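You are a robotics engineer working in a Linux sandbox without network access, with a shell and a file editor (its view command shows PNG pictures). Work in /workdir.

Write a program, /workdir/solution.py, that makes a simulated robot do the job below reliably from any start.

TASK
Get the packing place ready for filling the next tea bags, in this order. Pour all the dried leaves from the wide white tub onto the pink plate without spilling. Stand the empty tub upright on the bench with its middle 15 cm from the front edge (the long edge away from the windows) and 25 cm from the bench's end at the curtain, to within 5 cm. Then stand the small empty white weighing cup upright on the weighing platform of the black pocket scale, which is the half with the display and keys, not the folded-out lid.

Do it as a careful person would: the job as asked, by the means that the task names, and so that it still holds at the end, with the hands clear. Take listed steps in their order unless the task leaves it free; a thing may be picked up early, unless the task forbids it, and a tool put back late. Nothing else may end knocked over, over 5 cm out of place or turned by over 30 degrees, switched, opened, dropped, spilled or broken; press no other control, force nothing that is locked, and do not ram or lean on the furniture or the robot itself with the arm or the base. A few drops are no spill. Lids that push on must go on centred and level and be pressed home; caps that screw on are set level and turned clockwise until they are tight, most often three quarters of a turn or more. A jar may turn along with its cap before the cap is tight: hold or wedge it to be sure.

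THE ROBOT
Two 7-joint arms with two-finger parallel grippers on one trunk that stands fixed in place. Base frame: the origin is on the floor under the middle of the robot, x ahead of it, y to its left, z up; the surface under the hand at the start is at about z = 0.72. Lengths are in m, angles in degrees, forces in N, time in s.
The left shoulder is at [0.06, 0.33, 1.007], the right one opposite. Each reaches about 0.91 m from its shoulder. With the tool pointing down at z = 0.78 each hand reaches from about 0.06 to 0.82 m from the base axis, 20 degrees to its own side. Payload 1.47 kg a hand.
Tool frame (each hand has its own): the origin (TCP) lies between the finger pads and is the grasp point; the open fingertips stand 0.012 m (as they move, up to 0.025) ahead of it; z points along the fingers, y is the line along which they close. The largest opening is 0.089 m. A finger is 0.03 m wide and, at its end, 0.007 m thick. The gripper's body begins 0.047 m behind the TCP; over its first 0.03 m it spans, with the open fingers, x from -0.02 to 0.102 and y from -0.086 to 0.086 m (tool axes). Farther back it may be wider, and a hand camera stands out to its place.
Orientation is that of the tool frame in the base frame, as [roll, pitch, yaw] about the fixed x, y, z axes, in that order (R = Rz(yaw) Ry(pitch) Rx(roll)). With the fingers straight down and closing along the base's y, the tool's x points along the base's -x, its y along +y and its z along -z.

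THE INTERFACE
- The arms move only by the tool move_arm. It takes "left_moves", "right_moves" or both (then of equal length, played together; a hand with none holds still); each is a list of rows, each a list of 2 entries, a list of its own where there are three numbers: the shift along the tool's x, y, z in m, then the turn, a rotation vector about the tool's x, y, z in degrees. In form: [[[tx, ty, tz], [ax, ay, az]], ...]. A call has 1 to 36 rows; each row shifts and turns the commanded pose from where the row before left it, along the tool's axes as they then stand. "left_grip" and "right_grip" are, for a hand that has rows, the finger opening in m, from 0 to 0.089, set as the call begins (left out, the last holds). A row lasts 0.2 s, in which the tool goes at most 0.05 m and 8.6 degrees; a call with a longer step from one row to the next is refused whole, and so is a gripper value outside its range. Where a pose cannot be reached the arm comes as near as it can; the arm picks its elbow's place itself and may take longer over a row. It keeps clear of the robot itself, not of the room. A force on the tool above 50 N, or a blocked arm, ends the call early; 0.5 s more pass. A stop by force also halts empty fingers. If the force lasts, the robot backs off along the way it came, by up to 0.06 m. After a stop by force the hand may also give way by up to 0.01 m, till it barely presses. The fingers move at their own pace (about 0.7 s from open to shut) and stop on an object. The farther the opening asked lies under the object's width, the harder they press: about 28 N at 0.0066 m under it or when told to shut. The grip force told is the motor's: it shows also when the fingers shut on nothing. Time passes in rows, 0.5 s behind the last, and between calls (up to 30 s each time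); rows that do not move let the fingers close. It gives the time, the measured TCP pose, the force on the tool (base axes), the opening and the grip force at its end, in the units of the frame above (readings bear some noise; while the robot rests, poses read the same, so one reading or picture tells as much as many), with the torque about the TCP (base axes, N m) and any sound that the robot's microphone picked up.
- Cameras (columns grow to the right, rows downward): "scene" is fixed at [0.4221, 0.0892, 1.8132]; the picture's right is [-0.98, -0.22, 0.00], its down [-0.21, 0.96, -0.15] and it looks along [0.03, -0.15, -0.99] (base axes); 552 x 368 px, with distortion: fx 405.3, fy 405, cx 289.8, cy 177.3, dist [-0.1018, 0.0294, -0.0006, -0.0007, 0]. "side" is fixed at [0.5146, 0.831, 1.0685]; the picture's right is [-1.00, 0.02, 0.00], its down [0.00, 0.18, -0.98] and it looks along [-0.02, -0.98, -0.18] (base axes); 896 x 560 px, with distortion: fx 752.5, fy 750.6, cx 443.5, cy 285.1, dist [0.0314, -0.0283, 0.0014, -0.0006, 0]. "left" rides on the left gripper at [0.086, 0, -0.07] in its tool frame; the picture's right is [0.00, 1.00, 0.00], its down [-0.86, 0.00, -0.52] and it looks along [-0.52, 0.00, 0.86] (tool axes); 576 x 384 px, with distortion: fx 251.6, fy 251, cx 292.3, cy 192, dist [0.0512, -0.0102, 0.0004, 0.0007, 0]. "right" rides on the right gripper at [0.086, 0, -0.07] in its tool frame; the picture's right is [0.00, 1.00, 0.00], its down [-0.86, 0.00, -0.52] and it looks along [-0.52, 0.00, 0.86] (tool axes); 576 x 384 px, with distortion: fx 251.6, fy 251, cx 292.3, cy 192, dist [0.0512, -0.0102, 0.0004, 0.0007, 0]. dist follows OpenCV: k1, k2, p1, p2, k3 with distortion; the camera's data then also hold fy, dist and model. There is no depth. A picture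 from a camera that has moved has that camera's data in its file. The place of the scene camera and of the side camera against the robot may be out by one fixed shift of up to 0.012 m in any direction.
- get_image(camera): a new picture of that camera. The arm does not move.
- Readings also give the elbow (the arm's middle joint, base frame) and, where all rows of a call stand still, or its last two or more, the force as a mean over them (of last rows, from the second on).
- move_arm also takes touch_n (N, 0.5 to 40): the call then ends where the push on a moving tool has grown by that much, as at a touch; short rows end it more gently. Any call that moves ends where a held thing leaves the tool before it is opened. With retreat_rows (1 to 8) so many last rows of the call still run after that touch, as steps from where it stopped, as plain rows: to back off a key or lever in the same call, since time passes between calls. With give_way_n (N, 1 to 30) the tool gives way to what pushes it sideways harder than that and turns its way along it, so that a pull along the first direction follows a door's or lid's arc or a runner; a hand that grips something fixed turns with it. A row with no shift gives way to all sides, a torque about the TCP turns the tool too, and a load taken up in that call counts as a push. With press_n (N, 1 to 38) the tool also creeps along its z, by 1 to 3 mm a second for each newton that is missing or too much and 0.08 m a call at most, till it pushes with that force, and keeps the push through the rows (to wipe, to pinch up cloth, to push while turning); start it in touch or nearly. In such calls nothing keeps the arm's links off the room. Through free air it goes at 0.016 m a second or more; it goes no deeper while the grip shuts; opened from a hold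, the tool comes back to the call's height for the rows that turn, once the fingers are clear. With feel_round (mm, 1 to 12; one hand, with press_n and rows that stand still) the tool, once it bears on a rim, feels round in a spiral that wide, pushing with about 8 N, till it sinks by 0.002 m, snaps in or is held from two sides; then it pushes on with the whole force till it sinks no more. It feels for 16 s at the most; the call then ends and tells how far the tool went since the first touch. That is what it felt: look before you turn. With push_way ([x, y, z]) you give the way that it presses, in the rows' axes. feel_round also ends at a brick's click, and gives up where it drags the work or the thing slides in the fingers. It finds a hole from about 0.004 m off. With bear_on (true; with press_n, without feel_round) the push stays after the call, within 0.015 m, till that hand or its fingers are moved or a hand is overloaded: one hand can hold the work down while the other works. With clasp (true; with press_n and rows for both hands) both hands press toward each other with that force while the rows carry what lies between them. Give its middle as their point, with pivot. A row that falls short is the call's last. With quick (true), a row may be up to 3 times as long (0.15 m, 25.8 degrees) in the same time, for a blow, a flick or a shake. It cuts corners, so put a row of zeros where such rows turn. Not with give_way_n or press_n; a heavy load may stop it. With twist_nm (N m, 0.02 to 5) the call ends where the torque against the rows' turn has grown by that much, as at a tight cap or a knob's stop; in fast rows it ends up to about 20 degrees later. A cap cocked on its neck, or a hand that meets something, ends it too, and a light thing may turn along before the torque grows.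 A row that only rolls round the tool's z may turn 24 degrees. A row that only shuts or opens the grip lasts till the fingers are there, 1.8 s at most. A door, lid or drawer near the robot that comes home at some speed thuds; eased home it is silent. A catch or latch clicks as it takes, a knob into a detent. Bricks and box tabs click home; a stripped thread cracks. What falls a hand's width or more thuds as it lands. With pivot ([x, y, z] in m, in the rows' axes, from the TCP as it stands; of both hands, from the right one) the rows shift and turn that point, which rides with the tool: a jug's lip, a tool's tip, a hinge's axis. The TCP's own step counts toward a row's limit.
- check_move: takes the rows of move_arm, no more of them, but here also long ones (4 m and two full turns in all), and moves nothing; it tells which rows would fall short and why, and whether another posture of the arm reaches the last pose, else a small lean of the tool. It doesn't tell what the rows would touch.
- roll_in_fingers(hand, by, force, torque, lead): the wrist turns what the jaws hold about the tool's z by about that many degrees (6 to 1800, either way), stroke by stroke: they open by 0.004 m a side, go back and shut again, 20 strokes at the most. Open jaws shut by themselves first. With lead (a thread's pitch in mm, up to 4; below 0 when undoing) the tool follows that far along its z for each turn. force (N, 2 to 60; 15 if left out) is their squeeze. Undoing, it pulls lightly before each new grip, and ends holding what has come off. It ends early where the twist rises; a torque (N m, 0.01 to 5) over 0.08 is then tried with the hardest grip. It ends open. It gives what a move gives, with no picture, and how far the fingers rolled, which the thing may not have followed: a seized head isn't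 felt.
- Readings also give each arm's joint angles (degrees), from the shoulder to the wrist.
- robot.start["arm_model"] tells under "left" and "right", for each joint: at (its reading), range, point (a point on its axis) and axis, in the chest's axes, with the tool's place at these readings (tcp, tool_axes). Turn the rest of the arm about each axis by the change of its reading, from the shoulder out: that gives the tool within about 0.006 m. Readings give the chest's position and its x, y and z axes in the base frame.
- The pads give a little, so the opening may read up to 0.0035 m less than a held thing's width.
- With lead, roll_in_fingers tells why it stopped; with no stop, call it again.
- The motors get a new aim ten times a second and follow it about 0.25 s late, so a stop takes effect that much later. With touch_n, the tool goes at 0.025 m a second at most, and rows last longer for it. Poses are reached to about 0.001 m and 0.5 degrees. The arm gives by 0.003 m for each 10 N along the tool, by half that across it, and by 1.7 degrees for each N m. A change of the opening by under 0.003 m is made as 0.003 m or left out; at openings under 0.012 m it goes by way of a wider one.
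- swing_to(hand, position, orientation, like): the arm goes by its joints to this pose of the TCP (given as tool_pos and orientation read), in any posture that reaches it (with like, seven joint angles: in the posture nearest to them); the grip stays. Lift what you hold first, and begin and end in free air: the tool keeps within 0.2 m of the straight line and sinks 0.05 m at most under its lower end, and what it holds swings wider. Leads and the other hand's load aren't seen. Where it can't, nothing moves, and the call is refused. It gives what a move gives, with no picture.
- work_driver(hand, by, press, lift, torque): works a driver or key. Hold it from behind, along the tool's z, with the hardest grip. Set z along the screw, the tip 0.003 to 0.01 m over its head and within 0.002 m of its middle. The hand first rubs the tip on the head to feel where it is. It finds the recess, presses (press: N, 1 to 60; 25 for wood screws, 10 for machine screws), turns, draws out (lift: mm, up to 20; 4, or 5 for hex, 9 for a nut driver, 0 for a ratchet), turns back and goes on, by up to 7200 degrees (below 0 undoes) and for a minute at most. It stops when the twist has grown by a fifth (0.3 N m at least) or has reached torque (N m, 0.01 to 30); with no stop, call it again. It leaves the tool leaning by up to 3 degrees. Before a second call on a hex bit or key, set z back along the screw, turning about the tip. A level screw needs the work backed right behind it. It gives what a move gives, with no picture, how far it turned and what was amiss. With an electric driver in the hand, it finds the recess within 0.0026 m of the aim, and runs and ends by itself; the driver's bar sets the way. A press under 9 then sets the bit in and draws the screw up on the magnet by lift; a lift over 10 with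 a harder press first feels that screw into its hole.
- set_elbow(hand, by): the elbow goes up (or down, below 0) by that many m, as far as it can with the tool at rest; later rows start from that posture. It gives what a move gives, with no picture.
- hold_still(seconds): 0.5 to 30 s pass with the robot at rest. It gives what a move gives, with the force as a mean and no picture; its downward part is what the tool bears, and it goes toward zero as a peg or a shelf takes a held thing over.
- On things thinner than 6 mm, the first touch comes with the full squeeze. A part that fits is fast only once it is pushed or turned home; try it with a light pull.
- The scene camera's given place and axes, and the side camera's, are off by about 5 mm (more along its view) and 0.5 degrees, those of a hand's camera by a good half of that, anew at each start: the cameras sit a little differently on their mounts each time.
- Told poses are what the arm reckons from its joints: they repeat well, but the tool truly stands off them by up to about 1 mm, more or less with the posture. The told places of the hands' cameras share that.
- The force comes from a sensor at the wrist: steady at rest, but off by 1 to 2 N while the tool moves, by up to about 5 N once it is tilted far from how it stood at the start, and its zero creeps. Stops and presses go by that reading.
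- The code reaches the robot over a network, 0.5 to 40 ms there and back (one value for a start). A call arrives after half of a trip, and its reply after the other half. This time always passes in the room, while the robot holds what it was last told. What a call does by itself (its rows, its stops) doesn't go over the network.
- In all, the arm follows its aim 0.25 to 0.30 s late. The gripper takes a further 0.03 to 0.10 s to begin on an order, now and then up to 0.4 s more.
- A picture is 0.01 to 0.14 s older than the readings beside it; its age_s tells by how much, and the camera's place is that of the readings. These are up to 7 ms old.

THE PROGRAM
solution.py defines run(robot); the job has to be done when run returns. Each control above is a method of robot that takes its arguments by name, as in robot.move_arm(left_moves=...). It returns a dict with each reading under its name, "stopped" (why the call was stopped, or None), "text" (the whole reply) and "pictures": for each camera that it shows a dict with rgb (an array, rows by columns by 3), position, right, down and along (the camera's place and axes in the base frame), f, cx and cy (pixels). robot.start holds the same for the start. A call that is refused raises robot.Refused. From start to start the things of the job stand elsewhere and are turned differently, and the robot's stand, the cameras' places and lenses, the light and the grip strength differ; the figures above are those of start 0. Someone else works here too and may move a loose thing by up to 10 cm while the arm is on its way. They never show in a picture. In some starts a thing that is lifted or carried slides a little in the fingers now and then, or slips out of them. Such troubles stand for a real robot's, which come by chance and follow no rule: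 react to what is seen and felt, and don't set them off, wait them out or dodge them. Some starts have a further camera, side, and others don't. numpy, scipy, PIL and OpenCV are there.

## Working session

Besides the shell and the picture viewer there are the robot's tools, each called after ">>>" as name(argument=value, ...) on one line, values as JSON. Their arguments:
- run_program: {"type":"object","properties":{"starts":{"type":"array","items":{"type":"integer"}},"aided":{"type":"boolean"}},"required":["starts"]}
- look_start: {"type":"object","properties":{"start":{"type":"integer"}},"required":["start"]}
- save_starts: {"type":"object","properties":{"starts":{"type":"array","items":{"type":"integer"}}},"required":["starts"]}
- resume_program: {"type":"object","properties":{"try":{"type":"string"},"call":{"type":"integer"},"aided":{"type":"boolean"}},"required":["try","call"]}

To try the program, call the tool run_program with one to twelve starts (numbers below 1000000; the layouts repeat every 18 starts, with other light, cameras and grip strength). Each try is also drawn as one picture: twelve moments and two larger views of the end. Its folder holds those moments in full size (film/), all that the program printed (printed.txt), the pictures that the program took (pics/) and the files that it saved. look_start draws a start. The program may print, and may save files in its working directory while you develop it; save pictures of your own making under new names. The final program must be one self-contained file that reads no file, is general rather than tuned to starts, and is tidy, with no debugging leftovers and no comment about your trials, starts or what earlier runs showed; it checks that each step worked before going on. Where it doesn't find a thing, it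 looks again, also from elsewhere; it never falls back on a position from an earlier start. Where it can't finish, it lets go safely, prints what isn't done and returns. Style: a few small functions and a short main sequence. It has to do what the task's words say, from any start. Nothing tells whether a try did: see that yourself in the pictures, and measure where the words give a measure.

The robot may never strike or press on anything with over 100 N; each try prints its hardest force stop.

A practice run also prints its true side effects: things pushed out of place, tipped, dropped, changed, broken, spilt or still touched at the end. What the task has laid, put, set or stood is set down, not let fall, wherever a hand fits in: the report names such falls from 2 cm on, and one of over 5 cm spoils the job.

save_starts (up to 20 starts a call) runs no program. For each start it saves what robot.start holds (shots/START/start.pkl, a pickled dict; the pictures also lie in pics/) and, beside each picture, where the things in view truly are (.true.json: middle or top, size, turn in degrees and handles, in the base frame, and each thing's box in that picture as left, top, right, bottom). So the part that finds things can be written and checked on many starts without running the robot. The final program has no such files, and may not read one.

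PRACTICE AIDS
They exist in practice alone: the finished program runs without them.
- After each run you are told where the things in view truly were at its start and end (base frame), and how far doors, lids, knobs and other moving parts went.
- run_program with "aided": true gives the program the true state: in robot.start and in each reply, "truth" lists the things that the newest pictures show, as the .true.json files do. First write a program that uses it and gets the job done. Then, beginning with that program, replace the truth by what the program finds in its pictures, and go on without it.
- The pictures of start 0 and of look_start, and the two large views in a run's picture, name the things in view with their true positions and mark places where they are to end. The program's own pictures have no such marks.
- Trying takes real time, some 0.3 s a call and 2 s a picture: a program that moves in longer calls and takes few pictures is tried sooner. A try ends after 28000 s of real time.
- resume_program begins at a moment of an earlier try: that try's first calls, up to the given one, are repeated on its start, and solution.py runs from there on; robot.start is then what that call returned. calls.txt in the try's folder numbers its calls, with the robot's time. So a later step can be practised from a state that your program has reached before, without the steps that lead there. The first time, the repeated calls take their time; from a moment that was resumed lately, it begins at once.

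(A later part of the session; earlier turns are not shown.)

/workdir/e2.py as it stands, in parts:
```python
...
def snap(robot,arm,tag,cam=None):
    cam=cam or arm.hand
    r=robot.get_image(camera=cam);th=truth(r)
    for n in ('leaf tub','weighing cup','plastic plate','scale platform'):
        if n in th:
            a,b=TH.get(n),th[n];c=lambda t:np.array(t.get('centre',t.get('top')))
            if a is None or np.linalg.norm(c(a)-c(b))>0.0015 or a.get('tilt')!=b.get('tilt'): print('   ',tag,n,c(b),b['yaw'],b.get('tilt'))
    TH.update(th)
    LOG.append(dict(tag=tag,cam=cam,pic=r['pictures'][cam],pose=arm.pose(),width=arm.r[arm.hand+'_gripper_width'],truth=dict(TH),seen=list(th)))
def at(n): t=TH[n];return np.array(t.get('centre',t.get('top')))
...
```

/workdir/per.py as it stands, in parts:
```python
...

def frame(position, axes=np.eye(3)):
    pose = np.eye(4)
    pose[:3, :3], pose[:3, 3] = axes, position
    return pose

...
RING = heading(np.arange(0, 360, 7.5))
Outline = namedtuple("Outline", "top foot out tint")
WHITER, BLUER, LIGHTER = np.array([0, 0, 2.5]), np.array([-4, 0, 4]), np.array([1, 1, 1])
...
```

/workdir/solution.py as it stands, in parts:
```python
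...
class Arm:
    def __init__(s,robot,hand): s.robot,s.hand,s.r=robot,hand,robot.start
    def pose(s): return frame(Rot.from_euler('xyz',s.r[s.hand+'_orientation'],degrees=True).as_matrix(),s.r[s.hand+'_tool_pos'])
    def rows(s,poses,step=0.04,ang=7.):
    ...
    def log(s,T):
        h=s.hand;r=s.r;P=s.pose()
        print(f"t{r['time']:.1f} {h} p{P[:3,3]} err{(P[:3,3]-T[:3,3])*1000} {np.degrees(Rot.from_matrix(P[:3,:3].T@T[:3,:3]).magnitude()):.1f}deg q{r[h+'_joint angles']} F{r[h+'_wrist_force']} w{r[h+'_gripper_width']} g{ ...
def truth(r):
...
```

```bash
cd /workdir && cat > main.py <<'EOF'
"""Pour the tub's leaves onto the plate, stand the tub at its place, stand the cup on the scale.

The left hand does the tub and the right hand the cup. Each thing is found by fitting its
outline to a picture. Poses are 4x4 matrices in the base frame; that of a thing is at its foot.
"""
from collections import namedtuple

import cv2
import numpy as np
from scipy.spatial.transform import Rotation

UP = np.array([0.0, 0.0, 1.0])
BENCH = 0.72
SHOULDERS = {"left": np.array([0.06, 0.33, 1.007]), "right": np.array([0.06, -0.33, 1.007])}
OPEN = 0.089
TRIES = 5


class Trouble(Exception):
    """A step did not work."""


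# ---------------------------------------------------------------- geometry

def heading(degrees):
    angle = np.radians(degrees)
    return np.stack([np.cos(angle), np.sin(angle), 0 * angle], -1)


def turn(axis, degrees):
    return Rotation.from_rotvec(np.multiply(axis, degrees), degrees=True).as_matrix()


def aim(bearing, lean):
    """Tool axes with the fingers down, leaning towards a bearing, the camera on the upper side."""
    return turn(UP, bearing) @ turn([0, 1, 0], -lean) @ np.diag([1.0, -1.0, -1.0])


def frame(position, axes=np.eye(3)):
    pose = np.eye(4)
    pose[:3, :3], pose[:3, 3] = axes, position
    return pose


def shifted(pose, by):
    return frame(pose[:3, 3] + by, pose[:3, :3])


def placed(pose, points):
    return points @ pose[:3, :3].T + pose[:3, 3]


def apart(a, b):
    """Level distance between two poses."""
    return np.linalg.norm(a[:2, 3] - b[:2, 3])


# ---------------------------------------------------------------- the things' outlines

# Points along the upper and lower edge, the way outwards, and how the colour inside differs.
Outline = namedtuple("Outline", "top foot out tint")
WHITER, BLUER, LIGHTER = np.array([0, 0, 2.5]), np.array([-4, 0, 4]), np.array([1, 1, 1])
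RING = heading(np.arange(0, 360, 7.5))


def round_outline(rim, foot, height, tint):
    return Outline(rim * RING + height * UP, foot * RING, RING, np.tile(tint, (len(RING), 1)))


def box_outline(xs, ys, zs, count, tint, sides=(0, 1, 2, 3)):
    corners = np.array([[xs[0], ys[0], 0], [xs[1], ys[0], 0], [xs[1], ys[1], 0], [xs[0], ys[1], 0]])
    along = np.arange(1, count + 1)[:, None] / (count + 1)
    edge = np.vstack([corners[i] + along * (corners[(i + 1) % 4] - corners[i]) for i in sides])
    out = np.repeat(heading(90.0 * np.array(sides) - 90), count, axis=0)
    return Outline(edge + zs[1] * UP, edge + zs[0] * UP, out, np.tile(tint, (len(edge), 1)))


TUB = round_outline(0.059, 0.047, 0.056, WHITER)
CUP = round_outline(0.029, 0.022, 0.036, WHITER)
PLATE = round_outline(0.134, 0.09, 0.021, 2 * WHITER)
CORNER = box_outline((0, 0.3), (-0.3, 0), (0, 0), 24, -WHITER, sides=(2, 3))
# Case with lid, keys and display, measured from the middle of the weighing platform.
SCALE = Outline(*map(np.vstack, zip(
    box_outline((-0.031, 0.087), (-0.056, 0.030), (0, 0.0135), 9, BLUER),
    box_outline((0.011, 0.024), (-0.053, -0.034), (0.012, 0.012), 2, LIGHTER),
    box_outline((-0.023, 0.003), (-0.050, -0.038), (0.012, 0.012), 2, -LIGHTER))))
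SCALE_END_FOR_END = frame([0.056, -0.026, 0], turn(UP, 180))
PLATFORM_HEIGHT = 0.017


# ---------------------------------------------------------------- seeing

def pixels(pic, points):
    axes = np.array([pic["right"], pic["down"], pic["along"]])
    x, y, z = np.moveaxis((points - pic["position"]) @ axes.T, -1, 0)
    x, y = x / np.maximum(z, 1e-3), y / np.maximum(z, 1e-3)
    k1, k2, p1, p2, k3 = pic.get("dist", np.zeros(5))
    r2 = np.minimum(x * x + y * y, 2.2)
    gain = 1 + r2 * (k1 + r2 * (k2 + r2 * k3))
    u = pic["cx"] + pic["f"] * (x * gain + 2 * p1 * x * y + p2 * (r2 + 2 * x * x))
    v = pic["cy"] + pic.get("fy", pic["f"]) * (y * gain + 2 * p2 * x * y + p1 * (r2 + 2 * y * y))
    return np.stack([u, v], -1).round().astype(np.int32)


def take_picture(robot, camera):
    """A picture with its log colours, which are NaN wherever nothing is to be read."""
    pic = dict(robot.get_image(camera=camera)["pictures"][camera])
    pic["log"] = np.log(cv2.GaussianBlur(pic["rgb"].astype(np.float32), (0, 0), 0.8) + 12)
    pic["log"][[0, -1]] = pic["log"][:, [0, -1]] = np.nan
    return pic


def hide(pic, points):
    cv2.fillConvexPoly(pic["log"], cv2.convexHull(pixels(pic, points)), (np.nan,) * 3)


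def hide_thing(pic, outline, pose):
    hide(pic, placed(pose, np.vstack([outline.top, outline.foot]) * [1.08, 1.08, 1]))


def colours(pic, points):
    u, v = np.moveaxis(pixels(pic, points), -1, 0)
    rows, columns, _ = pic["log"].shape
    return pic["log"][v.clip(0, rows - 1), u.clip(0, columns - 1)]


def agreement(pic, outline, places, axes, margin):
    """For each pose, how much of the outline shows as an edge in the picture (1 is all)."""
    side = outline.top - outline.foot
    normal = outline.out * side[:, 2:] - UP * (side * outline.out).sum(1, keepdims=True)
    eye = (pic["position"] - places)[:, None] @ axes
    side_shows = ((eye - outline.top) * normal).sum(-1, keepdims=True) > 0
    edge = np.where(side_shows, outline.foot, outline.top) @ axes.swapaxes(1, 2) + places[:, None]
    out = margin * outline.out @ axes.swapaxes(1, 2)
    contrast = np.tanh(((colours(pic, edge - out) - colours(pic, edge + out)) * outline.tint).sum(-1))
    return np.nansum(contrast, 1) / np.maximum(np.isfinite(contrast).sum(1), 0.6 * len(outline.top))


def fit(pic, outline, pose, shifts, turns=(0, 0, 0), step=0.006):
    """Search from coarse to fine around a pose; gives the best pose and its agreement."""
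    size = np.linalg.norm(outline.top, axis=1).mean()
    spans = np.r_[shifts, np.radians(turns) * size]
    while step > 0.0003:
        ticks = [np.arange(-n, n + 1) * step for n in np.ceil(spans / step - 1e-6)]
        grid = np.stack(np.meshgrid(*ticks), -1).reshape(-1, 6)
        places = pose[:3, 3] + grid[:, :3]
        axes = Rotation.from_rotvec(grid[:, 3:] / size).as_matrix() @ pose[:3, :3]
        best = agreement(pic, outline, places, axes, max(0.8 * step, 0.001)).argmax()
        pose, spans, step = frame(places[best], axes[best]), np.minimum(spans, 1.5 * step), step / 2
    return pose, agreement(pic, outline, pose[None, :3, 3], pose[None, :3, :3], 0.003)[0]


def find_standing(pic, outline, near=None):
    """The upright tub or cup, anywhere on the bench or close up near a pose; None if not seen."""
    if near is None:
        pose, score = fit(pic, outline, frame([0.55, -0.08, BENCH]), (0.38, 0.55, 0))
    else:
        pose, score = fit(pic, outline, near, (0.12, 0.12, 0.012))
    return pose if score > 0.8 else None


def find_plate(pic):
    pose, score = fit(pic, PLATE, frame([0.75, 0.0, BENCH]), (0.25, 0.4, 0), step=0.012)
    return pose if score > 0.6 else None


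def find_corner(pic):
    """Where the dark bench's front edge meets its end at the curtain, on the robot's left."""
    pose, score = fit(pic, CORNER, frame([0.33, 0.4, BENCH]), (0.14, 0.2, 0), (0, 0, 3), step=0.012)
    return pose if score > 0.6 else None


def find_scale(pic, near=None):
    """The scale; the keys and the display tell its weighing half from its lid."""
    if near is None:
        rough = fit(pic, SCALE, frame([0.68, -0.15, BENCH]), (0.33, 0.3, 0), (0, 0, 180), step=0.012)[0]
    else:
        rough = fit(pic, SCALE, near, (0.12, 0.12, 0), (0, 0, 45), step=0.012)[0]
    guesses = [rough, rough @ SCALE_END_FOR_END] + ([] if near is None else [near])
    pose, score = max((fit(pic, SCALE, guess, (0.006, 0.006, 0.012), (0, 0, 8)) for guess in guesses),
                      key=lambda result: result[1])
    return pose if score > 0.72 else None


def leaves_in(pic, tub):
    """Whether anything leaf green shows through the tub's mouth."""
    mouth = np.vstack([RING * radius for radius in np.arange(0.002, 0.048, 0.002)]) + TUB.top[0] * UP
    green = colours(pic, placed(tub, mouth)) @ [0, 1, -1]
    return np.sum(green > np.nanpercentile(green, 25) + 0.15) >= 2


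# ---------------------------------------------------------------- moving

class Arm:
    def __init__(self, robot, hand):
        self.robot, self.hand, self.reading = robot, hand, robot.start
        self.outward = 1 if hand == "left" else -1

    @property
    def pose(self):
        axes = Rotation.from_euler("xyz", self.reading[self.hand + "_orientation"], degrees=True)
        return frame(self.reading[self.hand + "_tool_pos"], axes.as_matrix())

    @property
    def width(self):
        return self.reading[self.hand + "_gripper_width"]

    def rows(self, poses, step, angle):
        rows, now = [], self.pose
        for pose in poses:
            axes, shift = now[:3, :3], pose[:3, 3] - now[:3, 3]
            spin = Rotation.from_matrix(axes.T @ pose[:3, :3]).as_rotvec(degrees=True)
            count = int(max(np.linalg.norm(shift) / step, np.linalg.norm(spin) / angle)) + 1
            for i in range(count):
                rows.append([(shift @ axes @ turn(spin, i / count) / count).tolist(), (spin / count).tolist()])
            now = pose
        return rows

    def go(self, *poses, step=0.03, angle=6, touch=None):
        """Move straight through the poses; gives whether it ended early at a touch of that force."""
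        rows, options = self.rows(poses, step, angle), {"touch_n": touch} if touch else {}
        for i in range(0, len(rows), 36):
            self.reading = self.robot.move_arm(**{self.hand + "_moves": rows[i:i + 36]}, **options)
            stopped = self.reading["stopped"]
            if stopped and touch and "asked" in stopped:
                return True
            if stopped:
                raise Trouble(stopped)
        if np.linalg.norm(self.pose[:3, 3] - poses[-1][:3, 3]) > 0.008:
            raise Trouble(f"the {self.hand} arm fell short")
        return False

    def swing(self, pose):
        """Go through free air, into the posture with the elbow up and the wrist unwound."""
        wrist = placed(pose, np.array([-0.076, 0, -0.247])) - SHOULDERS[self.hand]
        bearing, yaw = np.degrees([np.arctan2(wrist[1], wrist[0]), np.arctan2(pose[0, 1], -pose[1, 1])])
        like = [-self.outward * bearing, 20, 0, 110, 0, 30, self.outward * (yaw - bearing)]
        angles = Rotation.from_matrix(pose[:3, :3]).as_euler("xyz", degrees=True)
        try:
            self.reading = self.robot.swing_to(hand=self.hand, position=pose[:3, 3].tolist(),
                                               orientation=angles.tolist(), like=like)
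        except self.robot.Refused:
            self.go(pose)
        if self.reading["stopped"]:
            raise Trouble(self.reading["stopped"])

    def grip(self, width):
        self.reading = self.robot.move_arm(**{self.hand + "_moves": [[[0, 0, 0], [0, 0, 0]]],
                                              self.hand + "_grip": width})

    def raise_elbow(self):
        try:
            self.reading = self.robot.set_elbow(hand=self.hand, by=0.2)
        except self.robot.Refused:
            pass

    def rise(self, height=BENCH + 0.17):
        if self.pose[2, 3] < height - 0.01:
            self.go(shifted(self.pose, UP * (height - self.pose[2, 3])))

    def park(self):
        self.rise()
        self.swing(frame([0.40, 0.46 * self.outward, 1.05], aim(0, 20)))

    def look(self):
        """A picture from the hand's camera, with the fingers masked out."""
        pic = take_picture(self.robot, self.hand)
        finger = np.array([[x, y, z] for x in (-0.017, 0.017)
                           for y, z in ((-0.001, 0), (0.01, 0), (-0.001, -0.07), (0.03, -0.07))])
        finger += [0, self.width / 2, 0.027 - 0.15 * self.width]
        for side in (-1, 1):
            hide(pic, placed(self.pose, finger * [1, side, 1]))
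        return pic

    def seek(self, name, finder, views):
        """Look from one view after another, last through the scene camera, till the thing is found."""
        self.rise()
        for x, y, z, lean in views:
            self.swing(frame([x, y * self.outward, z], aim(0, lean)))
            pose = finder(self.look())
            if pose is not None:
                return pose
        self.park()
        pose = finder(take_picture(self.robot, "scene"))
        if pose is None:
            raise Trouble(f"the {name} was not found")
        return pose


# Tool places (y towards the hand's own side) and leans for looking at the bench's front and back.
FRONT_VIEWS = [(0.44, 0.12, 1.12, 10), (0.42, -0.08, 1.05, 15), (0.40, 0.32, 1.05, 15), (0.60, 0.05, 1.08, 25)]
BACK_VIEWS = [(0.62, 0.08, 1.05, 32), (0.68, 0.0, 1.0, 35), (0.48, 0.1, 1.0, 28)]


def close_in(arm, outline, foot, grasp_at):
    """Come down on a standing thing in stages, aiming anew at each; gives its pose at the grasp."""
    stages, stage = (0.09, 0.04, 0.0), 0
    for _ in range(12):
        grasp = grasp_at(foot)
        if stage == 2 and arm.go(grasp, step=0.01, touch=4):
            stage = 0
            arm.go(shifted(arm.pose, UP * stages[0]))
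        elif stage < 2:
            arm.go(shifted(grasp, UP * stages[stage]))
        seen = find_standing(arm.look(), outline, foot)
        if seen is None:
            break
        moved, foot = apart(seen, foot), seen
        if stage == 2 and moved < 0.007:
            return foot
        if stage == 2:
            arm.go(shifted(arm.pose, UP * stages[1]))
        stage = stage + 1 if moved < 0.007 else int(moved < 0.02)
    raise Trouble("the thing to be picked up is not where it was seen")


def see_held(arm, outline, held, turns):
    """Where a held thing is now, in the tool's frame, and the picture that shows it."""
    pic = arm.look()
    pose, score = fit(pic, outline, arm.pose @ held, (0.012, 0.012, 0.012), turns)
    if score < 0.6:
        raise Trouble("the held thing slipped")
    return np.linalg.inv(arm.pose) @ pose, pic


def set_down(arm, pose, opening):
    """Lower the hand to a pose till the held thing bears, let go and draw back."""
    arm.go(shifted(pose, UP * 0.012))
    if not arm.go(shifted(pose, UP * -0.012), step=0.002, touch=2):
        raise Trouble("nothing was felt under the held thing")
    arm.grip(opening)
    arm.go(shifted(arm.pose, UP * 0.04 - 0.04 * arm.pose[:3, 2]), step=0.015)


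# ---------------------------------------------------------------- the tub

# The rim is pinched at one side, the fingers along the wall; the leaves leave on the other side.
PINCH_BEARING = -58
PINCH_SIDE, POUR_AXIS = heading(PINCH_BEARING), heading(PINCH_BEARING - 90)
PINCH = frame(0.0565 * PINCH_SIDE + 0.055 * UP, turn(POUR_AXIS, -15) @ aim(PINCH_BEARING + 90, 0))
LIP = -0.059 * PINCH_SIDE + 0.056 * UP


def pinch_at(foot):
    return frame([*foot[:2, 3], BENCH]) @ PINCH


def pouring_pose(plate, tilt):
    """The tool's pose at a tilt of the tub: the lip comes in low over the plate as the tub tips."""
    back = (SHOULDERS["left"] - plate[:3, 3]) * [1, 1, 0]
    lip = plate[:3, 3] + back / np.linalg.norm(back) * np.interp(
        tilt, [20, 40, 50, 60, 70], [0.22, 0.11, 0.07, 0.04, 0.01])
    lip[2] = BENCH + np.interp(tilt, [20, 50, 70, 100, 110, 120, 130], [0.1, 0.08, 0.06, 0.055, 0.06, 0.08, 0.12])
    axes = turn(POUR_AXIS, tilt)
    return frame(lip - axes @ LIP, axes) @ PINCH


def pick_tub(arm):
    """Pinch and lift the tub; gives how it lies in the hand."""
    foot = arm.seek("tub", lambda pic: find_standing(pic, TUB), FRONT_VIEWS)
    arm.swing(shifted(pinch_at(foot), UP * 0.13))
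    arm.grip(0.045)
    foot = close_in(arm, TUB, foot, pinch_at)
    held = np.linalg.inv(arm.pose) @ foot
    arm.grip(0)
    arm.go(shifted(arm.pose, UP * 0.045), step=0.015)
    return see_held(arm, TUB, held, (12, 12, 0))[0]


def pour(arm, held, plate):
    """Tip the held tub over the plate till it is seen to be empty."""
    arm.go(pouring_pose(plate, 20), step=0.025, angle=4)
    arm.raise_elbow()
    held, pic = see_held(arm, TUB, held, (12, 12, 0))
    for steepest in (125, 130, 130):
        for tilts, angle in (((30, 40, 50, 60), 4), ((70, 80, 90), 2), ((100, 110, 120, steepest), 1.5)):
            arm.go(*[pouring_pose(plate, tilt) for tilt in tilts], step=0.02, angle=angle)
            if tilts[-1] < steepest:
                arm.raise_elbow()
        arm.go(*[pouring_pose(plate, tilt) for tilt in range(120, 10, -10)])
        held, pic = see_held(arm, TUB, held, (12, 12, 0))
        if not leaves_in(pic, arm.pose @ held):
            return held
    raise Trouble("leaves stay in the tub")


def stand_tub(arm, goal):
    arm.go(shifted(pinch_at(goal), UP * 0.045))
    set_down(arm, pinch_at(goal), 0.04)
    foot = find_standing(arm.look(), TUB, goal)
    if foot is None or apart(foot, goal) > 0.025:
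        raise Trouble("the tub does not stand at its place")


# ---------------------------------------------------------------- the cup

CUP_GRASP_HEIGHT, CUP_GRIP = 0.030, 0.054


def stretch(pose):
    """How far the right wrist has to be from its shoulder for this pose of the tool."""
    back = pose[:3, 3] - 0.247 * pose[:3, 2] - SHOULDERS["right"]
    along = back @ pose[:3, 2]
    return np.hypot(along, np.linalg.norm(back - along * pose[:3, 2]) - 0.076)


def cup_grasp(foot, lean):
    """The grasp of a cup with its foot at this point, from a bearing that the arm reaches with ease."""
    def strain(bearing):
        pose = frame(foot + UP * CUP_GRASP_HEIGHT, aim(bearing, lean))
        cramped, far = 0.30 - stretch(shifted(pose, UP * 0.1)), stretch(pose) - 0.63
        return abs(bearing + 25) + 1e4 * max(cramped, far, 0)
    return frame(foot + UP * CUP_GRASP_HEIGHT, aim(min(range(0, -140, -5), key=strain), lean))


def lean_for(scale):
    """The least lean of the hand with which it reaches the platform."""
    platform = scale[:3, 3] + UP * PLATFORM_HEIGHT
    return next((lean for lean in (35, 45) if stretch(cup_grasp(platform, lean)) < 0.63), 55)


def pick_cup(arm, lean):
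    """Take the cup gently by its sides and lift it; gives how it lies in the hand."""
    def grasp_at(foot):
        return cup_grasp(np.array([*foot[:2, 3], BENCH]), lean)
    foot = arm.seek("cup", lambda pic: find_standing(pic, CUP), FRONT_VIEWS)
    arm.swing(shifted(grasp_at(foot), UP * 0.13))
    arm.grip(OPEN)
    foot = close_in(arm, CUP, foot, grasp_at)
    held = np.linalg.inv(arm.pose) @ foot
    arm.grip(CUP_GRIP)
    arm.go(shifted(arm.pose, UP * 0.04), step=0.015)
    return see_held(arm, CUP, held, (0, 0, 0))[0]


def stand_cup(arm, held, scale, lean):
    """Carry the cup to the scale, looking at both on the way in, and stand it on the platform."""
    def over(scale):
        return cup_grasp(np.array([*scale[:2, 3], BENCH + 0.002 + PLATFORM_HEIGHT]), lean)
    for short in (0.11, 0.06):
        arm.go(shifted(over(scale), UP * 0.025 - short * heading(-25)))
        held, pic = see_held(arm, CUP, held, (0, 0, 0))
        hide_thing(pic, CUP, arm.pose @ held)
        scale = find_scale(pic, scale)
        if scale is None:
            raise Trouble("the scale is not where it was seen")
    pose = over(scale)
    pose = shifted(pose, (scale - pose @ held)[:3, 3] * [1, 1, 0])
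    arm.go(shifted(pose, UP * 0.025))
    set_down(arm, pose, 0.078)
    pic = arm.look()
    cup = find_standing(pic, CUP, shifted(scale, UP * PLATFORM_HEIGHT))
    if cup is not None:
        hide_thing(pic, CUP, cup)
        scale = find_scale(pic, scale)
    if cup is None or scale is None or apart(cup, scale) > 0.008:
        raise Trouble("the cup does not stand on the platform")


# ---------------------------------------------------------------- the job

def run(robot):
    left, right = Arm(robot, "left"), Arm(robot, "right")
    try:
        right.park()
        plate = left.seek("plate", find_plate, BACK_VIEWS)
        goal = left.seek("bench's corner", find_corner, FRONT_VIEWS) @ frame([0.15, -0.25, 0])
        held = pick_tub(left)
        pour(left, held, plate)
        stand_tub(left, goal)
        left.park()
        scale = right.seek("scale", find_scale, BACK_VIEWS)
        lean = lean_for(scale)
        held = pick_cup(right, lean)
        stand_cup(right, held, scale, lean)
        right.rise()
    except (Trouble, robot.Refused) as problem:
        print("Not done:", problem)
EOF
cat > harness.py <<'EOF'


# ================= development harness (not part of the final program)
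import pickle as _pk, traceback as _tb, sys as _sys
_LOG, _TH, _OUT = [], {}, []
_NAMES = {id(v): k for k, v in list(globals().items()) if isinstance(v, Outline)}
_JOB = {'leaf tub': 'tub', 'weighing cup': 'cup', 'plastic plate': 'plate', 'scale platform': 'scale'}
def _where():
    return '>'.join(f.name for f in _tb.extract_stack()[:-2] if f.filename == _where.__code__.co_filename and not f.name.startswith('_') and f.name not in ('run', '<lambda>', '<genexpr>', '<module>', 'take_picture', 'call'))
def _truth(r):
    for t in (r.get('truth') or []):
        n = t['name']
        if n in _JOB:
            c = lambda t: np.array(t.get('centre', t.get('top')))
            a = _TH.get(n)
            if a is None or np.linalg.norm(c(a) - c(t)) > 0.0015 or a.get('tilt') != t.get('tilt'):
                _OUT.append('      TRUE %s %s yaw %s tilt %s' % (_JOB[n], c(t), t['yaw'], t.get('tilt')))
        _TH[n] = t
class _Proxy:
    def __init__(s, robot): s._r = robot; s.start = robot.start; s.Refused = robot.Refused; s._last = robot.start; s._n = 0; _truth(robot.start)
    def __getattr__(s, name):
        def call(**kw):
            w = _where(); s._n += 1
            try: r = getattr(s._r, name)(**kw)
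            except s.Refused as e:
                _OUT.append('%d %s %s REFUSED %s' % (s._n, w, name, e)); raise
            if name == 'get_image':
                _OUT.append('%d %s pic#%d' % (s._n, w, len(_LOG))); _truth(r); c = kw['camera']; h = c if c in ('left', 'right') else 'left'
                ax = Rotation.from_euler('xyz', s._last[h + '_orientation'], degrees=True).as_matrix()
                _LOG.append(dict(tag=w, cam=c, pic=r['pictures'][c], pose=frame(s._last[h + '_tool_pos'], ax), width=s._last[h + '_gripper_width'], truth=dict(_TH), fits=[], t=s._last['time']))
            elif name != 'check_move':
                s._last = r; h = kw.get('hand') or ('left' if 'left_moves' in kw else 'right')
                _OUT.append('%d %s t%.1f %s p%s q%s F%s w%s g%s %s %s' % (s._n, w, r['time'], h[0], r[h + '_tool_pos'], np.round(r[h + '_joint angles']).astype(int).tolist(), r[h + '_wrist_force'], r[h + '_gripper_width'], r[h + '_grasp_force'], r['stopped'] or '', r.get('sound') or r.get('sounds') or ''))
            return r
        return call
_fit = fit
def fit(pic, outline, *a, **k):
    pose, score = _fit(pic, outline, *a, **k); n = _NAMES.get(id(outline), '?')
    _LOG[-1]['fits'].append((n, pose, score))
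    _OUT.append('      fit %s %s tilt %.0f yaw %.0f score %.2f' % (n, pose[:3, 3].round(4), np.degrees(np.arccos(min(1, pose[2, 2]))), np.degrees(np.arctan2(pose[1, 0], pose[0, 0])), score))
    return pose, score
_init = Trouble.__init__
def _tinit(s, *a): _init(s, *a); _OUT.append('   TROUBLE %s %s' % (_where(), a))
Trouble.__init__ = _tinit
_run = run
def run(robot):
    try: _run(_Proxy(robot))
    except Exception:
        _OUT.append(_tb.format_exc()); raise
    finally:
        for l in _LOG: l['pic'] = {k: v for k, v in l['pic'].items()}
        _pk.dump(_LOG, open('log.pkl', 'wb')); open('out.txt', 'w').write('\n'.join(_OUT) + '\n')
EOF
cat main.py harness.py > solution.py && python3 -c "import solution"
```

```text
(no output)
```

>>> run_program(starts=[9,10,13], aided=true)

```text
start 9: the program ran to its end; ended at 88 s after 62 calls; force stops 0; side effects: none; picture: runs/012_start9/film.png
truly, at the start (base frame, m): leaf tub middle [0.323, 0.252, 0.748], turned 59.0 degrees; plastic plate middle [0.765, 0.11, 0.734], turned -90.0 degrees; packing bench top [0.585, -0.21, 0.72], turned -90.0 degrees; weighing cup middle [0.329, -0.334, 0.738], turned 141.0 degrees; scale platform top [0.727, -0.07, 0.74], turned -96.0 degrees; crimping iron jaw middle [0.601, -0.043, 0.735], turned to 16.0 degrees (shut 16.0, open 0.0); crimping iron switch middle [0.639, -0.081, 0.747], slid to 0.007 (shut 0.0, open 0.007); mini crimping iron middle [0.632, -0.062, 0.735], turned 93.0 degrees; dried leaf middle [0.574, 0.026, 0.724], turned 45.0 degrees; dried leaf middle [0.586, 0.038, 0.724], turned 8.0 degrees; scale power key middle [0.676, -0.082, 0.737], slid to -0.0 (shut 0.0, open 0.002); scale tare key middle [0.687, -0.083, 0.737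], slid to -0.0 (shut 0.0, open 0.002); scale lid middle [0.708, -0.127, 0.739], turned to 180.0 degrees (shut 0.0, open 180.0); unsealed tea bag middle [0.599, 0.113, 0.725], its own corners [[0.621, 0.153, 0.726], [0.567, 0.146, 0.726], [0.577, 0.076, 0.725], [0.631, 0.084, 0.725]], 100% lying open; pocket scale middle [0.714, -0.067, 0.732], turned -96.0 degrees; leaf sack middle [0.727, -0.357, 0.908], turned -90.0 degrees
truly, at the end (base frame, m): leaf tub middle [0.381, 0.194, 0.748], turned 59.0 degrees; plastic plate middle [0.765, 0.11, 0.734], turned -90.0 degrees; packing bench top [0.585, -0.21, 0.72], turned -90.0 degrees; weighing cup middle [0.725, -0.071, 0.758], turned -126.0 degrees; scale platform top [0.727, -0.07, 0.74], turned -96.0 degrees; scale tare key middle [0.687, -0.083, 0.737], slid to -0.0 (shut 0.0, open 0.002); scale power key middle [0.676, -0.082, 0.737], slid to -0.0 (shut 0.0, open 0.002); crimping iron switch middle [0.639, -0.081, 0.747], slid to 0.007 (shut 0.0, open 0.007); pocket scale middle [0.714, -0.067, 0.732], turned -96.0 degrees; scale lid middle [0.708, -0.127, 0.739], turned to 180.0 degrees (shut 0.0, open 180.0); mini crimping iron middle [0.632, -0.062, 0.735], turned 93.0 degrees; crimping iron jaw middle [0.601, -0.043, 0.735], turned to 16.0 degrees (shut 16.0, open 0.0); dry stalk middle [0.747, -0.191, 0.724], turned -90.0 degrees; dried leaf middle [0.822, -0.129, 0.724], turned -60.0 degrees; dried leaf middle [0.739, -0.209, 0.724], turned 10.0 degrees; plastic spoon middle [0.769, 0.075, 0.73], turned 72.0 degrees
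truly, parts that move: crimping iron jaw turns from 16 (shut) to 0 (open) degrees: 16 at the start, 16 to 16 on the way, 16 at the end; crimping iron switch slides from 0 (shut) to 7 (open) mm: 7 at the start, 7 to 7 on the way, 7 at the end; scale power key slides from 0 (shut) to 2 (open) mm: -0 at the start, -0 to -0 on the way, -0 at the end; scale tare key slides from 0 (shut) to 2 (open) mm: -0 at the start, -0 to -0 on the way, -0 at the end; scale lid turns from 0 (shut) to 180 (open) degrees: 180 at the start, 180 to 180 on the way, 180 at the end

start 10: the program ran to its end; ended at 80 s after 56 calls; force stops 0; side effects: weigh cup is still touched; picture: runs/012_start10/film.png
truly, at the start (base frame, m): leaf tub middle [0.404, 0.044, 0.748], turned 17.0 degrees; plastic plate middle [0.815, 0.06, 0.734], turned -90.0 degrees; packing bench top [0.635, -0.26, 0.72], turned -90.0 degrees; weighing cup middle [0.49, -0.243, 0.738], turned -45.0 degrees; scale platform top [0.922, -0.229, 0.74], turned 18.0 degrees; crimping iron jaw middle [0.651, -0.093, 0.735], turned to 16.0 degrees (shut 16.0, open 0.0); mini crimping iron middle [0.682, -0.112, 0.735], turned 93.0 degrees; dried leaf middle [0.624, -0.024, 0.724], turned 45.0 degrees; dried leaf middle [0.636, -0.012, 0.724], turned 8.0 degrees; unsealed tea bag middle [0.649, 0.063, 0.725], its own corners [[0.671, 0.103, 0.726], [0.617, 0.096, 0.726], [0.627, 0.026, 0.725], [0.681, 0.034, 0.725]], 100% lying open; leaf sack middle [0.777, -0.407, 0.908], turned -90.0 degrees
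truly, at the end (base frame, m): leaf tub middle [0.431, 0.143, 0.748], turned 18.0 degrees; plastic plate middle [0.815, 0.06, 0.734], turned -90.0 degrees; packing bench top [0.635, -0.26, 0.72], turned -90.0 degrees; weighing cup middle [0.897, -0.212, 0.78], turned 6.0 degrees; scale platform top [0.922, -0.229, 0.74], turned 18.0 degrees; pocket scale middle [0.924, -0.243, 0.732], turned 18.0 degrees; scale tare key middle [0.95, -0.26, 0.737], slid to -0.0 (shut 0.0, open 0.002); scale power key middle [0.953, -0.27, 0.737], slid to -0.0 (shut 0.0, open 0.002); scale lid middle [0.982, -0.223, 0.739], turned to 180.0 degrees (shut 0.0, open 180.0); filter bag pack middle [1.009, -0.12, 0.739], turned -85.0 degrees; kraft pouch middle [1.032, -0.206, 0.728], its own corners [[1.09, -0.248, 0.728], [1.093, -0.168, 0.728], [0.978, -0.164, 0.728], [0.975, -0.244, 0.728]], 100% lying open; kraft pouch middle [1.032, -0.206, 0.725], its own corners [[1.09, -0.248, 0.725], [1.093, -0.168, 0.726], [0.978, -0.164, 0.725], [0.975, -0.244, 0.725]], 100% lying open; kraft pouch middle [1.033, -0.207, 0.726], its own corners [[1.092, -0.248, 0.726], [1.094, -0.168, 0.726], [0.979, -0.166, 0.726], [0.977, -0.246, 0.726]], 100% lying open; kraft pouch middle [1.034, -0.207, 0.727], its own corners [[1.093, -0.247, 0.727], [1.093, -0.167, 0.727], [0.978, -0.167, 0.727], [0.978, -0.247, 0.727]], 100% lying open; empty plastic bag middle [0.938, -0.35, 0.73], its own corners [[0.882, -0.316, 0.728], [0.897, -0.393, 0.729], [0.997, -0.384, 0.732], [0.966, -0.307, 0.73]], 95% lying open; dried leaf middle [0.968, -0.072, 0.724], turned -125.0 degrees
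truly, parts that move: crimping iron jaw turns from 16 (shut) to 0 (open) degrees: 16 at the start, 16 to 16 on the way, 16 at the end; crimping iron switch slides from 0 (shut) to 7 (open) mm: 7 at the start, 7 to 7 on the way, 7 at the end; scale lid turns from 0 (shut) to 180 (open) degrees: 180 at the start, 180 to 180 on the way, 180 at the end; scale tare key slides from 0 (shut) to 2 (open) mm: -0 at the start, -0 to -0 on the way, -0 at the end; scale power key slides from 0 (shut) to 2 (open) mm: -0 at the start, -0 to -0 on the way, -0 at the end
Not done: stopped in row 2 (right hand): the arm was blocked; the commanded pose is now the measured one

start 13: the program ran to its end; ended at 86 s after 62 calls; force stops 0; side effects: none; picture: runs/012_start13/film.png
truly, at the start (base frame, m): leaf tub middle [0.469, 0.138, 0.748], turned -12.0 degrees; plastic plate middle [0.865, 0.11, 0.734], turned -90.0 degrees; packing bench top [0.685, -0.21, 0.72], turned -90.0 degrees; weighing cup middle [0.393, -0.103, 0.738], turned -169.0 degrees; scale platform top [0.593, -0.045, 0.737], turned 119.0 degrees; scale lid middle [0.576, 0.013, 0.735], turned to 180.0 degrees (shut 0.0, open 180.0); pocket scale middle [0.605, -0.04, 0.728], turned 119.0 degrees; scale tare key middle [0.618, -0.011, 0.734], slid to -0.0 (shut 0.0, open 0.002); scale power key middle [0.627, -0.006, 0.734], slid to -0.0 (shut 0.0, open 0.002); crimping iron jaw middle [0.701, -0.043, 0.735], turned to 16.0 degrees (shut 16.0, open 0.0); dried leaf middle [0.674, 0.026, 0.724], turned 45.0 degrees; dried leaf middle [0.686, 0.038, 0.724], turned 8.0 degrees; mini crimping iron middle [0.732, -0.062, 0.735], turned 93.0 degrees
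truly, at the end (base frame, m): leaf tub middle [0.485, 0.198, 0.748], turned -13.0 degrees; plastic plate middle [0.865, 0.11, 0.734], turned -90.0 degrees; packing bench top [0.685, -0.21, 0.72], turned -90.0 degrees; weighing cup middle [0.59, -0.043, 0.755], turned -160.0 degrees; scale platform top [0.593, -0.045, 0.737], turned 119.0 degrees; scale lid middle [0.576, 0.013, 0.735], turned to 180.0 degrees (shut 0.0, open 180.0); scale tare key middle [0.618, -0.011, 0.734], slid to -0.0 (shut 0.0, open 0.002); pocket scale middle [0.605, -0.04, 0.728], turned 119.0 degrees; scale power key middle [0.627, -0.006, 0.734], slid to -0.0 (shut 0.0, open 0.002); crimping iron jaw middle [0.701, -0.043, 0.735], turned to 16.0 degrees (shut 16.0, open 0.0); dried leaf middle [0.674, 0.026, 0.724], turned 45.0 degrees; dried leaf middle [0.686, 0.038, 0.724], turned 8.0 degrees; crimping iron switch middle [0.739, -0.081, 0.747], slid to 0.007 (shut 0.0, open 0.007); mini crimping iron middle [0.732, -0.062, 0.735], turned 93.0 degrees; unsealed tea bag middle [0.699, 0.113, 0.725], its own corners [[0.721, 0.153, 0.726], [0.667, 0.146, 0.726], [0.677, 0.076, 0.725], [0.731, 0.084, 0.725]], 100% lying open; plastic spoon middle [0.869, 0.075, 0.73], turned 71.0 degrees
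truly, parts that move: scale lid turns from 0 (shut) to 180 (open) degrees: 180 at the start, 180 to 180 on the way, 180 at the end; scale tare key slides from 0 (shut) to 2 (open) mm: -0 at the start, -0 to -0 on the way, -0 at the end; scale power key slides from 0 (shut) to 2 (open) mm: -0 at the start, -0 to -0 on the way, -0 at the end; crimping iron jaw turns from 16 (shut) to 0 (open) degrees: 16 at the start, 16 to 16 on the way, 16 at the end; crimping iron switch slides from 0 (shut) to 7 (open) mm: 7 at the start, 7 to 7 on the way, 7 at the end
```

```bash
cd /workdir && cut -c1-210 runs/012_start10/out.txt
```

```text
      TRUE tub [0.404 0.044 0.748] yaw 17.0 tilt 0
      TRUE plate [0.815 0.06  0.734] yaw -90.0 tilt 0
      TRUE cup [ 0.49  -0.243  0.738] yaw -45.0 tilt 0
      TRUE scale [ 0.922 -0.229  0.74 ] yaw 18.0 tilt None
1 park>swing t2.9 r p[0.4002, -0.4596, 1.0506] q[-25, -38, 0, 142, 10, 57, -29] F[-0.2, 0.5, -0.6] w0.0887 g0.0  
2 seek>swing t7.1 l p[0.6202, 0.0797, 1.0504] q[38, 6, -11, 107, -20, 40, 40] F[0.3, -0.4, 0.1] w0.0887 g0.0  
3 seek>look pic#0
      fit PLATE [0.8141 0.0578 0.72  ] tilt 0 yaw 0 score 0.82
4 seek>swing t8.6 l p[0.4402, 0.1198, 1.1207] q[19, -16, 10, 110, -2, 76, 30] F[0.0, -0.2, -0.4] w0.0887 g0.0  
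5 seek>look pic#1
      fit CORNER [0.2809 0.3955 0.72  ] tilt 0 yaw -0 score 0.96
6 pick_tub>seek>swing t9.4 l p[0.44, 0.1201, 1.1197] q[19, -15, 10, 110, -2, 76, 30] F[0.0, -0.1, -0.1] w0.0887 g0.1  
7 pick_tub>seek>look pic#2
      fit TUB [0.403  0.0415 0.72  ] tilt 0 yaw 0 score 1.00
8 pick_tub>swing t11.6 l p[0.4325, -0.0066, 0.9047] q[48, 21, -4, 98, -2, 76, 76] F[-0.1, -0.3, -0.1] w0.0887 g0.1  
9 pick_tub>grip t12.7 l p[0.4325, -0.0065, 0.9049] q[48, 21, -4, 98, -2, 75, 76] F[-0.2, -0.1, 0.0] w0.0452 g0.1  
10 pick_tub>close_in>go t13.6 l p[0.4329, -0.0066, 0.8656] q[47, 23, -4, 102, -2, 70, 76] F[0.0, -0.3, 0.5] w0.0452 g0.0  
11 pick_tub>close_in>look pic#3
      fit TUB [0.4049 0.0415 0.7196] tilt 0 yaw 0 score 1.00
12 pick_tub>close_in>go t14.7 l p[0.4363, -0.0065, 0.8153] q[47, 28, -4, 103, -2, 63, 76] F[0.0, -0.1, -0.1] w0.0452 g0.0  
13 pick_tub>close_in>look pic#4
      fit TUB [0.4038 0.0419 0.7177] tilt 0 yaw 0 score 0.97
14 pick_tub>close_in>go t16.9 l p[0.4327, -0.0048, 0.7743] q[47, 32, -4, 105, -2, 58, 77] F[-0.1, -0.2, 0.2] w0.0452 g0.1  
15 pick_tub>close_in>look pic#5
      fit TUB [0.4038 0.0419 0.7185] tilt 0 yaw 0 score 0.98
16 pick_tub>grip t18.1 l p[0.4327, -0.0049, 0.7746] q[47, 32, -4, 105, -2, 58, 76] F[-0.1, -0.2, 0.6] w0.0059 g26.9  
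17 pick_tub>go t19.4 l p[0.4323, -0.0049, 0.8188] q[47, 27, -4, 104, -2, 63, 76] F[0.1, 0.0, -0.5] w0.0059 g26.7  
18 pick_tub>see_held>look pic#6
      TRUE tub [0.403 0.041 0.793] yaw 19.0 tilt 0
      fit TUB [0.4033 0.0391 0.763 ] tilt 0 yaw 0 score 0.99
19 pour>go t22.9 l p[0.6655, 0.0387, 0.8597] q[28, 43, -4, 74, 6, 59, 54] F[0.2, 0.2, -0.2] w0.0059 g27.0  
20 pour>raise_elbow t23.7 l p[0.6652, 0.0387, 0.8598] q[28, 43, -4, 74, 6, 59, 54] F[0.0, 0.1, -0.2] w0.0059 g27.0  
21 pour>see_held>look pic#7
      TRUE tub [0.643 0.075 0.817] yaw 20.0 tilt 20
      fit TUB [0.6475 0.0646 0.7894] tilt 21 yaw 2 score 0.91
22 pour>go t27.6 l p[0.8077, 0.021, 0.8892] q[8, 57, 18, 62, 29, 32, 25] F[0.5, 0.3, -0.6] w0.0059 g26.8  
23 pour>raise_elbow t28.4 l p[0.8077, 0.0211, 0.8892] q[8, 57, 18, 62, 29, 32, 25] F[0.4, 0.0, -0.2] w0.0059 g27.3  
24 pour>go t32.4 l p[0.8048, 0.0598, 0.8925] q[-22, 68, 58, 77, 56, 17, -30] F[0.5, -0.5, 0.0] w0.0059 g27.0  
25 pour>raise_elbow t33.7 l p[0.8056, 0.0609, 0.893] q[-4, 55, 25, 74, 90, 36, -38] F[0.6, -0.6, -0.2] w0.0059 g26.7  
26 pour>go t39.2 l p[0.7695, 0.1165, 0.9144] q[-23, 65, 36, 84, 104, 68, -69] F[0.4, -0.4, 0.5] w0.0059 g27.0  
27 pour>go t43.9 l p[0.6642, 0.04, 0.859] q[40, 44, -22, 74, 21, 61, 46] F[0.3, 0.4, -0.4] w0.0059 g26.5  
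28 pour>see_held>look pic#8
      fit TUB [0.6459 0.0653 0.7881] tilt 21 yaw 2 score 0.88
29 stand_tub>go t46.9 l p[0.4604, 0.0989, 0.8201] q[61, 23, -30, 115, 5, 58, 60] F[-0.1, 0.4, -0.3] w0.0059 g26.6  
30 stand_tub>set_down>go t47.8 l p[0.4609, 0.0964, 0.7868] q[60, 27, -29, 115, 8, 55, 59] F[0.0, -0.1, 0.0] w0.0059 g27.1  
31 stand_tub>set_down>go t50.0 l p[0.4604, 0.0965, 0.7745] q[59, 28, -28, 116, 8, 53, 59] F[-0.2, 0.0, 0.2] w0.0059 g26.6 stopped in row 9 (left hand): the force on the tool changed by as much as was asked; the
32 stand_tub>set_down>grip t50.9 l p[0.4604, 0.0966, 0.7745] q[59, 28, -28, 116, 8, 53, 59] F[0.0, -0.1, -0.3] w0.04 g0.0  
33 stand_tub>set_down>go t52.6 l p[0.4652, 0.0889, 0.853] q[61, 21, -30, 112, 4, 64, 61] F[-0.3, -0.3, -0.3] w0.04 g0.1  
34 stand_tub>look pic#9
      TRUE tub [0.431 0.143 0.748] yaw 18.0 tilt 0
      fit TUB [0.4321 0.1403 0.7193] tilt 0 yaw -0 score 1.00
35 park>rise>go t53.6 l p[0.4658, 0.0888, 0.8902] q[61, 17, -30, 109, 2, 69, 62] F[-0.1, -0.1, -0.2] w0.04 g0.1  
36 park>swing t56.1 l p[0.3999, 0.46, 1.0499] q[-26, -38, 0, 142, 10, 57, -30] F[-0.1, 0.4, -0.3] w0.04 g0.2  
37 seek>swing t59.0 r p[0.6194, -0.081, 1.0496] q[45, 6, -18, 107, -19, 39, 39] F[-0.2, 0.5, -0.7] w0.0887 g0.0  
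38 seek>look pic#10
      fit SCALE [ 0.9867 -0.2389  0.72  ] tilt 0 yaw -164 score 0.56
      fit SCALE [ 0.9935 -0.2404  0.711 ] tilt 0 yaw -162 score 0.61
      fit SCALE [ 0.9313 -0.2326  0.7114] tilt 0 yaw 18 score 0.85
39 pick_cup>seek>swing t62.9 r p[0.4404, -0.1201, 1.1202] q[19, -15, 10, 110, -2, 77, 30] F[0.1, 0.3, -0.4] w0.0887 g0.1  
40 pick_cup>seek>look pic#11
      fit CUP [ 0.49   -0.2394  0.72  ] tilt 0 yaw 0 score 1.00
41 pick_cup>swing t66.0 r p[0.4906, -0.2388, 0.88] q[58, 4, -24, 140, -70, 58, 136] F[-0.2, 1.2, -1.5] w0.0887 g0.0  
42 pick_cup>grip t66.8 r p[0.4905, -0.239, 0.8799] q[57, 4, -24, 140, -70, 58, 136] F[-0.2, 1.2, -1.5] w0.0887 g0.1  
43 pick_cup>close_in>go t67.7 r p[0.4902, -0.2399, 0.8394] q[56, 11, -24, 140, -73, 53, 142] F[-0.2, 1.2, -1.3] w0.0887 g0.2  
44 pick_cup>close_in>look pic#12
      fit CUP [ 0.4911 -0.2405  0.723 ] tilt 0 yaw 0 score 1.00
45 pick_cup>close_in>go t68.7 r p[0.4909, -0.2402, 0.7899] q[55, 20, -23, 138, -77, 49, 150] F[-0.1, 1.2, -1.4] w0.0887 g0.1  
46 pick_cup>close_in>look pic#13
      fit CUP [ 0.4908 -0.2409  0.7219] tilt 0 yaw 0 score 1.00
47 pick_cup>close_in>go t71.1 r p[0.4905, -0.2413, 0.7506] q[54, 28, -22, 135, -78, 46, 155] F[-0.2, 0.7, -1.7] w0.0887 g0.1  
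48 pick_cup>close_in>look pic#14
      fit CUP [ 0.4908 -0.2412  0.7211] tilt 0 yaw 0 score 0.99
49 pick_cup>grip t72.3 r p[0.4907, -0.2405, 0.7506] q[54, 28, -22, 135, -78, 46, 155] F[-0.2, 1.1, -1.0] w0.056 g4.6  
50 pick_cup>go t73.5 r p[0.4905, -0.2414, 0.7905] q[54, 20, -22, 138, -76, 49, 149] F[-0.3, 1.3, -1.5] w0.056 g4.4  
51 pick_cup>see_held>look pic#15
      TRUE cup [ 0.492 -0.243  0.778] yaw -44.0 tilt 0
      fit CUP [ 0.4926 -0.2406  0.7595] tilt 0 yaw 0 score 0.93
52 stand_cup>go t76.4 r p[0.8313, -0.185, 0.7962] q[20, 62, -22, 64, -117, -4, 138] F[-0.2, 1.4, -1.3] w0.056 g4.5  
53 stand_cup>see_held>look pic#16
      TRUE cup [ 0.833 -0.185  0.783] yaw 7.0 tilt 0
      fit CUP [ 0.8331 -0.1827  0.7649] tilt 1 yaw 50 score 0.85
      fit SCALE [ 0.931  -0.2334  0.7114] tilt 0 yaw 16 score 0.60
      fit SCALE [ 0.9238 -0.2266  0.7245] tilt 0 yaw 16 score 0.85
      fit SCALE [ 0.9852 -0.2351  0.7241] tilt 0 yaw -162 score 0.64
      fit SCALE [ 0.9238 -0.2266  0.7245] tilt 0 yaw 16 score 0.85
54 stand_cup>go t78.5 r p[0.8701, -0.2013, 0.7934] q[12, 67, -15, 60, -76, -3, 91] F[-0.2, 0.8, -1.3] w0.056 g4.3  
55 stand_cup>see_held>look pic#17
      TRUE cup [ 0.872 -0.201  0.781] yaw 6.0 tilt 0
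      fit CUP [ 0.8715 -0.1986  0.7624] tilt 0 yaw 50 score 0.89
      fit SCALE [ 0.9231 -0.2259  0.7245] tilt 0 yaw 17 score 0.94
      fit SCALE [ 0.9212 -0.2259  0.7267] tilt 0 yaw 17 score 0.93
      fit SCALE [ 0.9834 -0.234   0.7256] tilt 0 yaw -163 score 0.61
      fit SCALE [ 0.9212 -0.2259  0.7268] tilt 0 yaw 17 score 0.93
56 stand_cup>go t79.8 r p[0.8957, -0.2128, 0.792] q[4, 72, 0, 52, -67, 4, 70] F[0.0, 1.3, -1.5] w0.056 g4.4 stopped in row 2 (right hand): the arm was blocked; the commanded pose is now the measured one 
   TROUBLE stand_cup>go ('stopped in row 2 (right hand): the arm was blocked; the commanded pose is now the measured one',)
```

```bash
cd /workdir && python3 - <<'EOF'
s=open('main.py').read()
s=s.replace('''    def over(scale):
        return cup_grasp(np.array([*scale[:2, 3], BENCH + 0.002 + PLATFORM_HEIGHT]), lean)
    for short in (0.11, 0.06):
        arm.go(shifted(over(scale), UP * 0.025 - short * heading(-25)))
''','''    def over(scale, short=0.0):
        return cup_grasp([*scale[:2, 3], BENCH + 0.002 + PLATFORM_HEIGHT] - short * heading(-25), lean)
    for short, step in ((0.11, 0.02), (0.06, 0.008)):
        arm.go(shifted(over(scale, short), UP * 0.022), step=step, angle=4)
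''')
s=s.replace('''    arm.go(shifted(pose, UP * 0.025))
    set_down''','''    arm.go(shifted(pose, UP * 0.022), step=0.005, angle=2)
    set_down''')
s=s.replace("arm.go(shifted(pose, UP * 0.012))\n","arm.go(shifted(pose, UP * 0.012), step=0.008)\n")
s=s.replace("- 0.04 * arm.pose[:3, 2]), step=0.015)","- 0.04 * arm.pose[:3, 2]), step=0.008)")
open('main.py','w').write(s)
EOF
cat main.py harness.py > solution.py
cat > rep.py <<'EOF'
import sys,glob,pickle,re,numpy as np
np.set_printoptions(suppress=True)
c=lambda t:np.array(t.get('centre',t.get('top')))
for d in sorted(glob.glob('runs/%s*'%sys.argv[1]),key=lambda d:int(d.split('start')[1])):
    try:L=pickle.load(open(d+'/log.pkl','rb'))
    except Exception: print(d,'no log');continue
    out=open(d+'/out.txt').read();T=L[-1]['truth'];s=d[5:]+' L%d'%(int(d.split('start')[1])%18)
    if 'leaf tub' in T:
        b=c(T['packing bench']);s+=' tub%s cup%s'%(np.round((c(T['leaf tub'])-b-[-0.205,0.41,0])[:2]*1000).astype(int),np.round((c(T['weighing cup'])-c(T['scale platform']))*1000).astype(int))
        for n,cam,tags in(('leaf tub','left',('pick_tub>see_held','pour>see_held')),('weighing cup','right',('pick_cup>see_held','stand_cup>see_held'))):
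            h=[np.linalg.inv(l['pose'])[:3]@np.r_[c(l['truth'][n]),1] for l in L if 'see_held' in l['tag'] and l['cam']==cam]
            if h: s+=' slide %d'%max(np.linalg.norm(x-h[0])*1000 for x in h)
    best={}
    for l in L:
        for n in {f[0] for f in l['fits']}:
            k=n+('h' if 'see_held' in l['tag'] and n!='SCALE' else '');best[k]=min(best.get(k,1),max(f[2] for f in l['fits'] if f[0]==n))
    s+=' '+' '.join('%s%.2f'%(k[:2]+k[-1].islower()*'h',v) for k,v in sorted(best.items()))
    print(s,'t%d'%L[-1]['t'])
    for l in out.split('\n'):
        if 'TROUBLE' in l or 'REFUSED' in l or 'Error' in l: print('     ',l[:170])
EOF
python3 rep.py 012
```

```text
012_start9 L9 tub[ 1 -6] cup[-2 -1 18] slide 0 slide 0 CO0.86 CU0.96 CUh0.72 PL0.85 SC0.89 TU0.98 TUh0.80 t86
012_start10 L10 tub[ 1 -7] cup[-50  28  41] slide 0 slide 0 CO0.96 CU0.99 CUh0.85 PL0.82 SC0.85 TU0.97 TUh0.88 t78
         TROUBLE stand_cup>go ('stopped in row 2 (right hand): the arm was blocked; the commanded pose is now the measured one',)
012_start13 L13 tub[ 5 -2] cup[-3  2 18] slide 10 slide 0 CO0.97 CU0.98 CUh0.86 PL0.67 SC0.87 TU0.98 TUh0.86 t85
```

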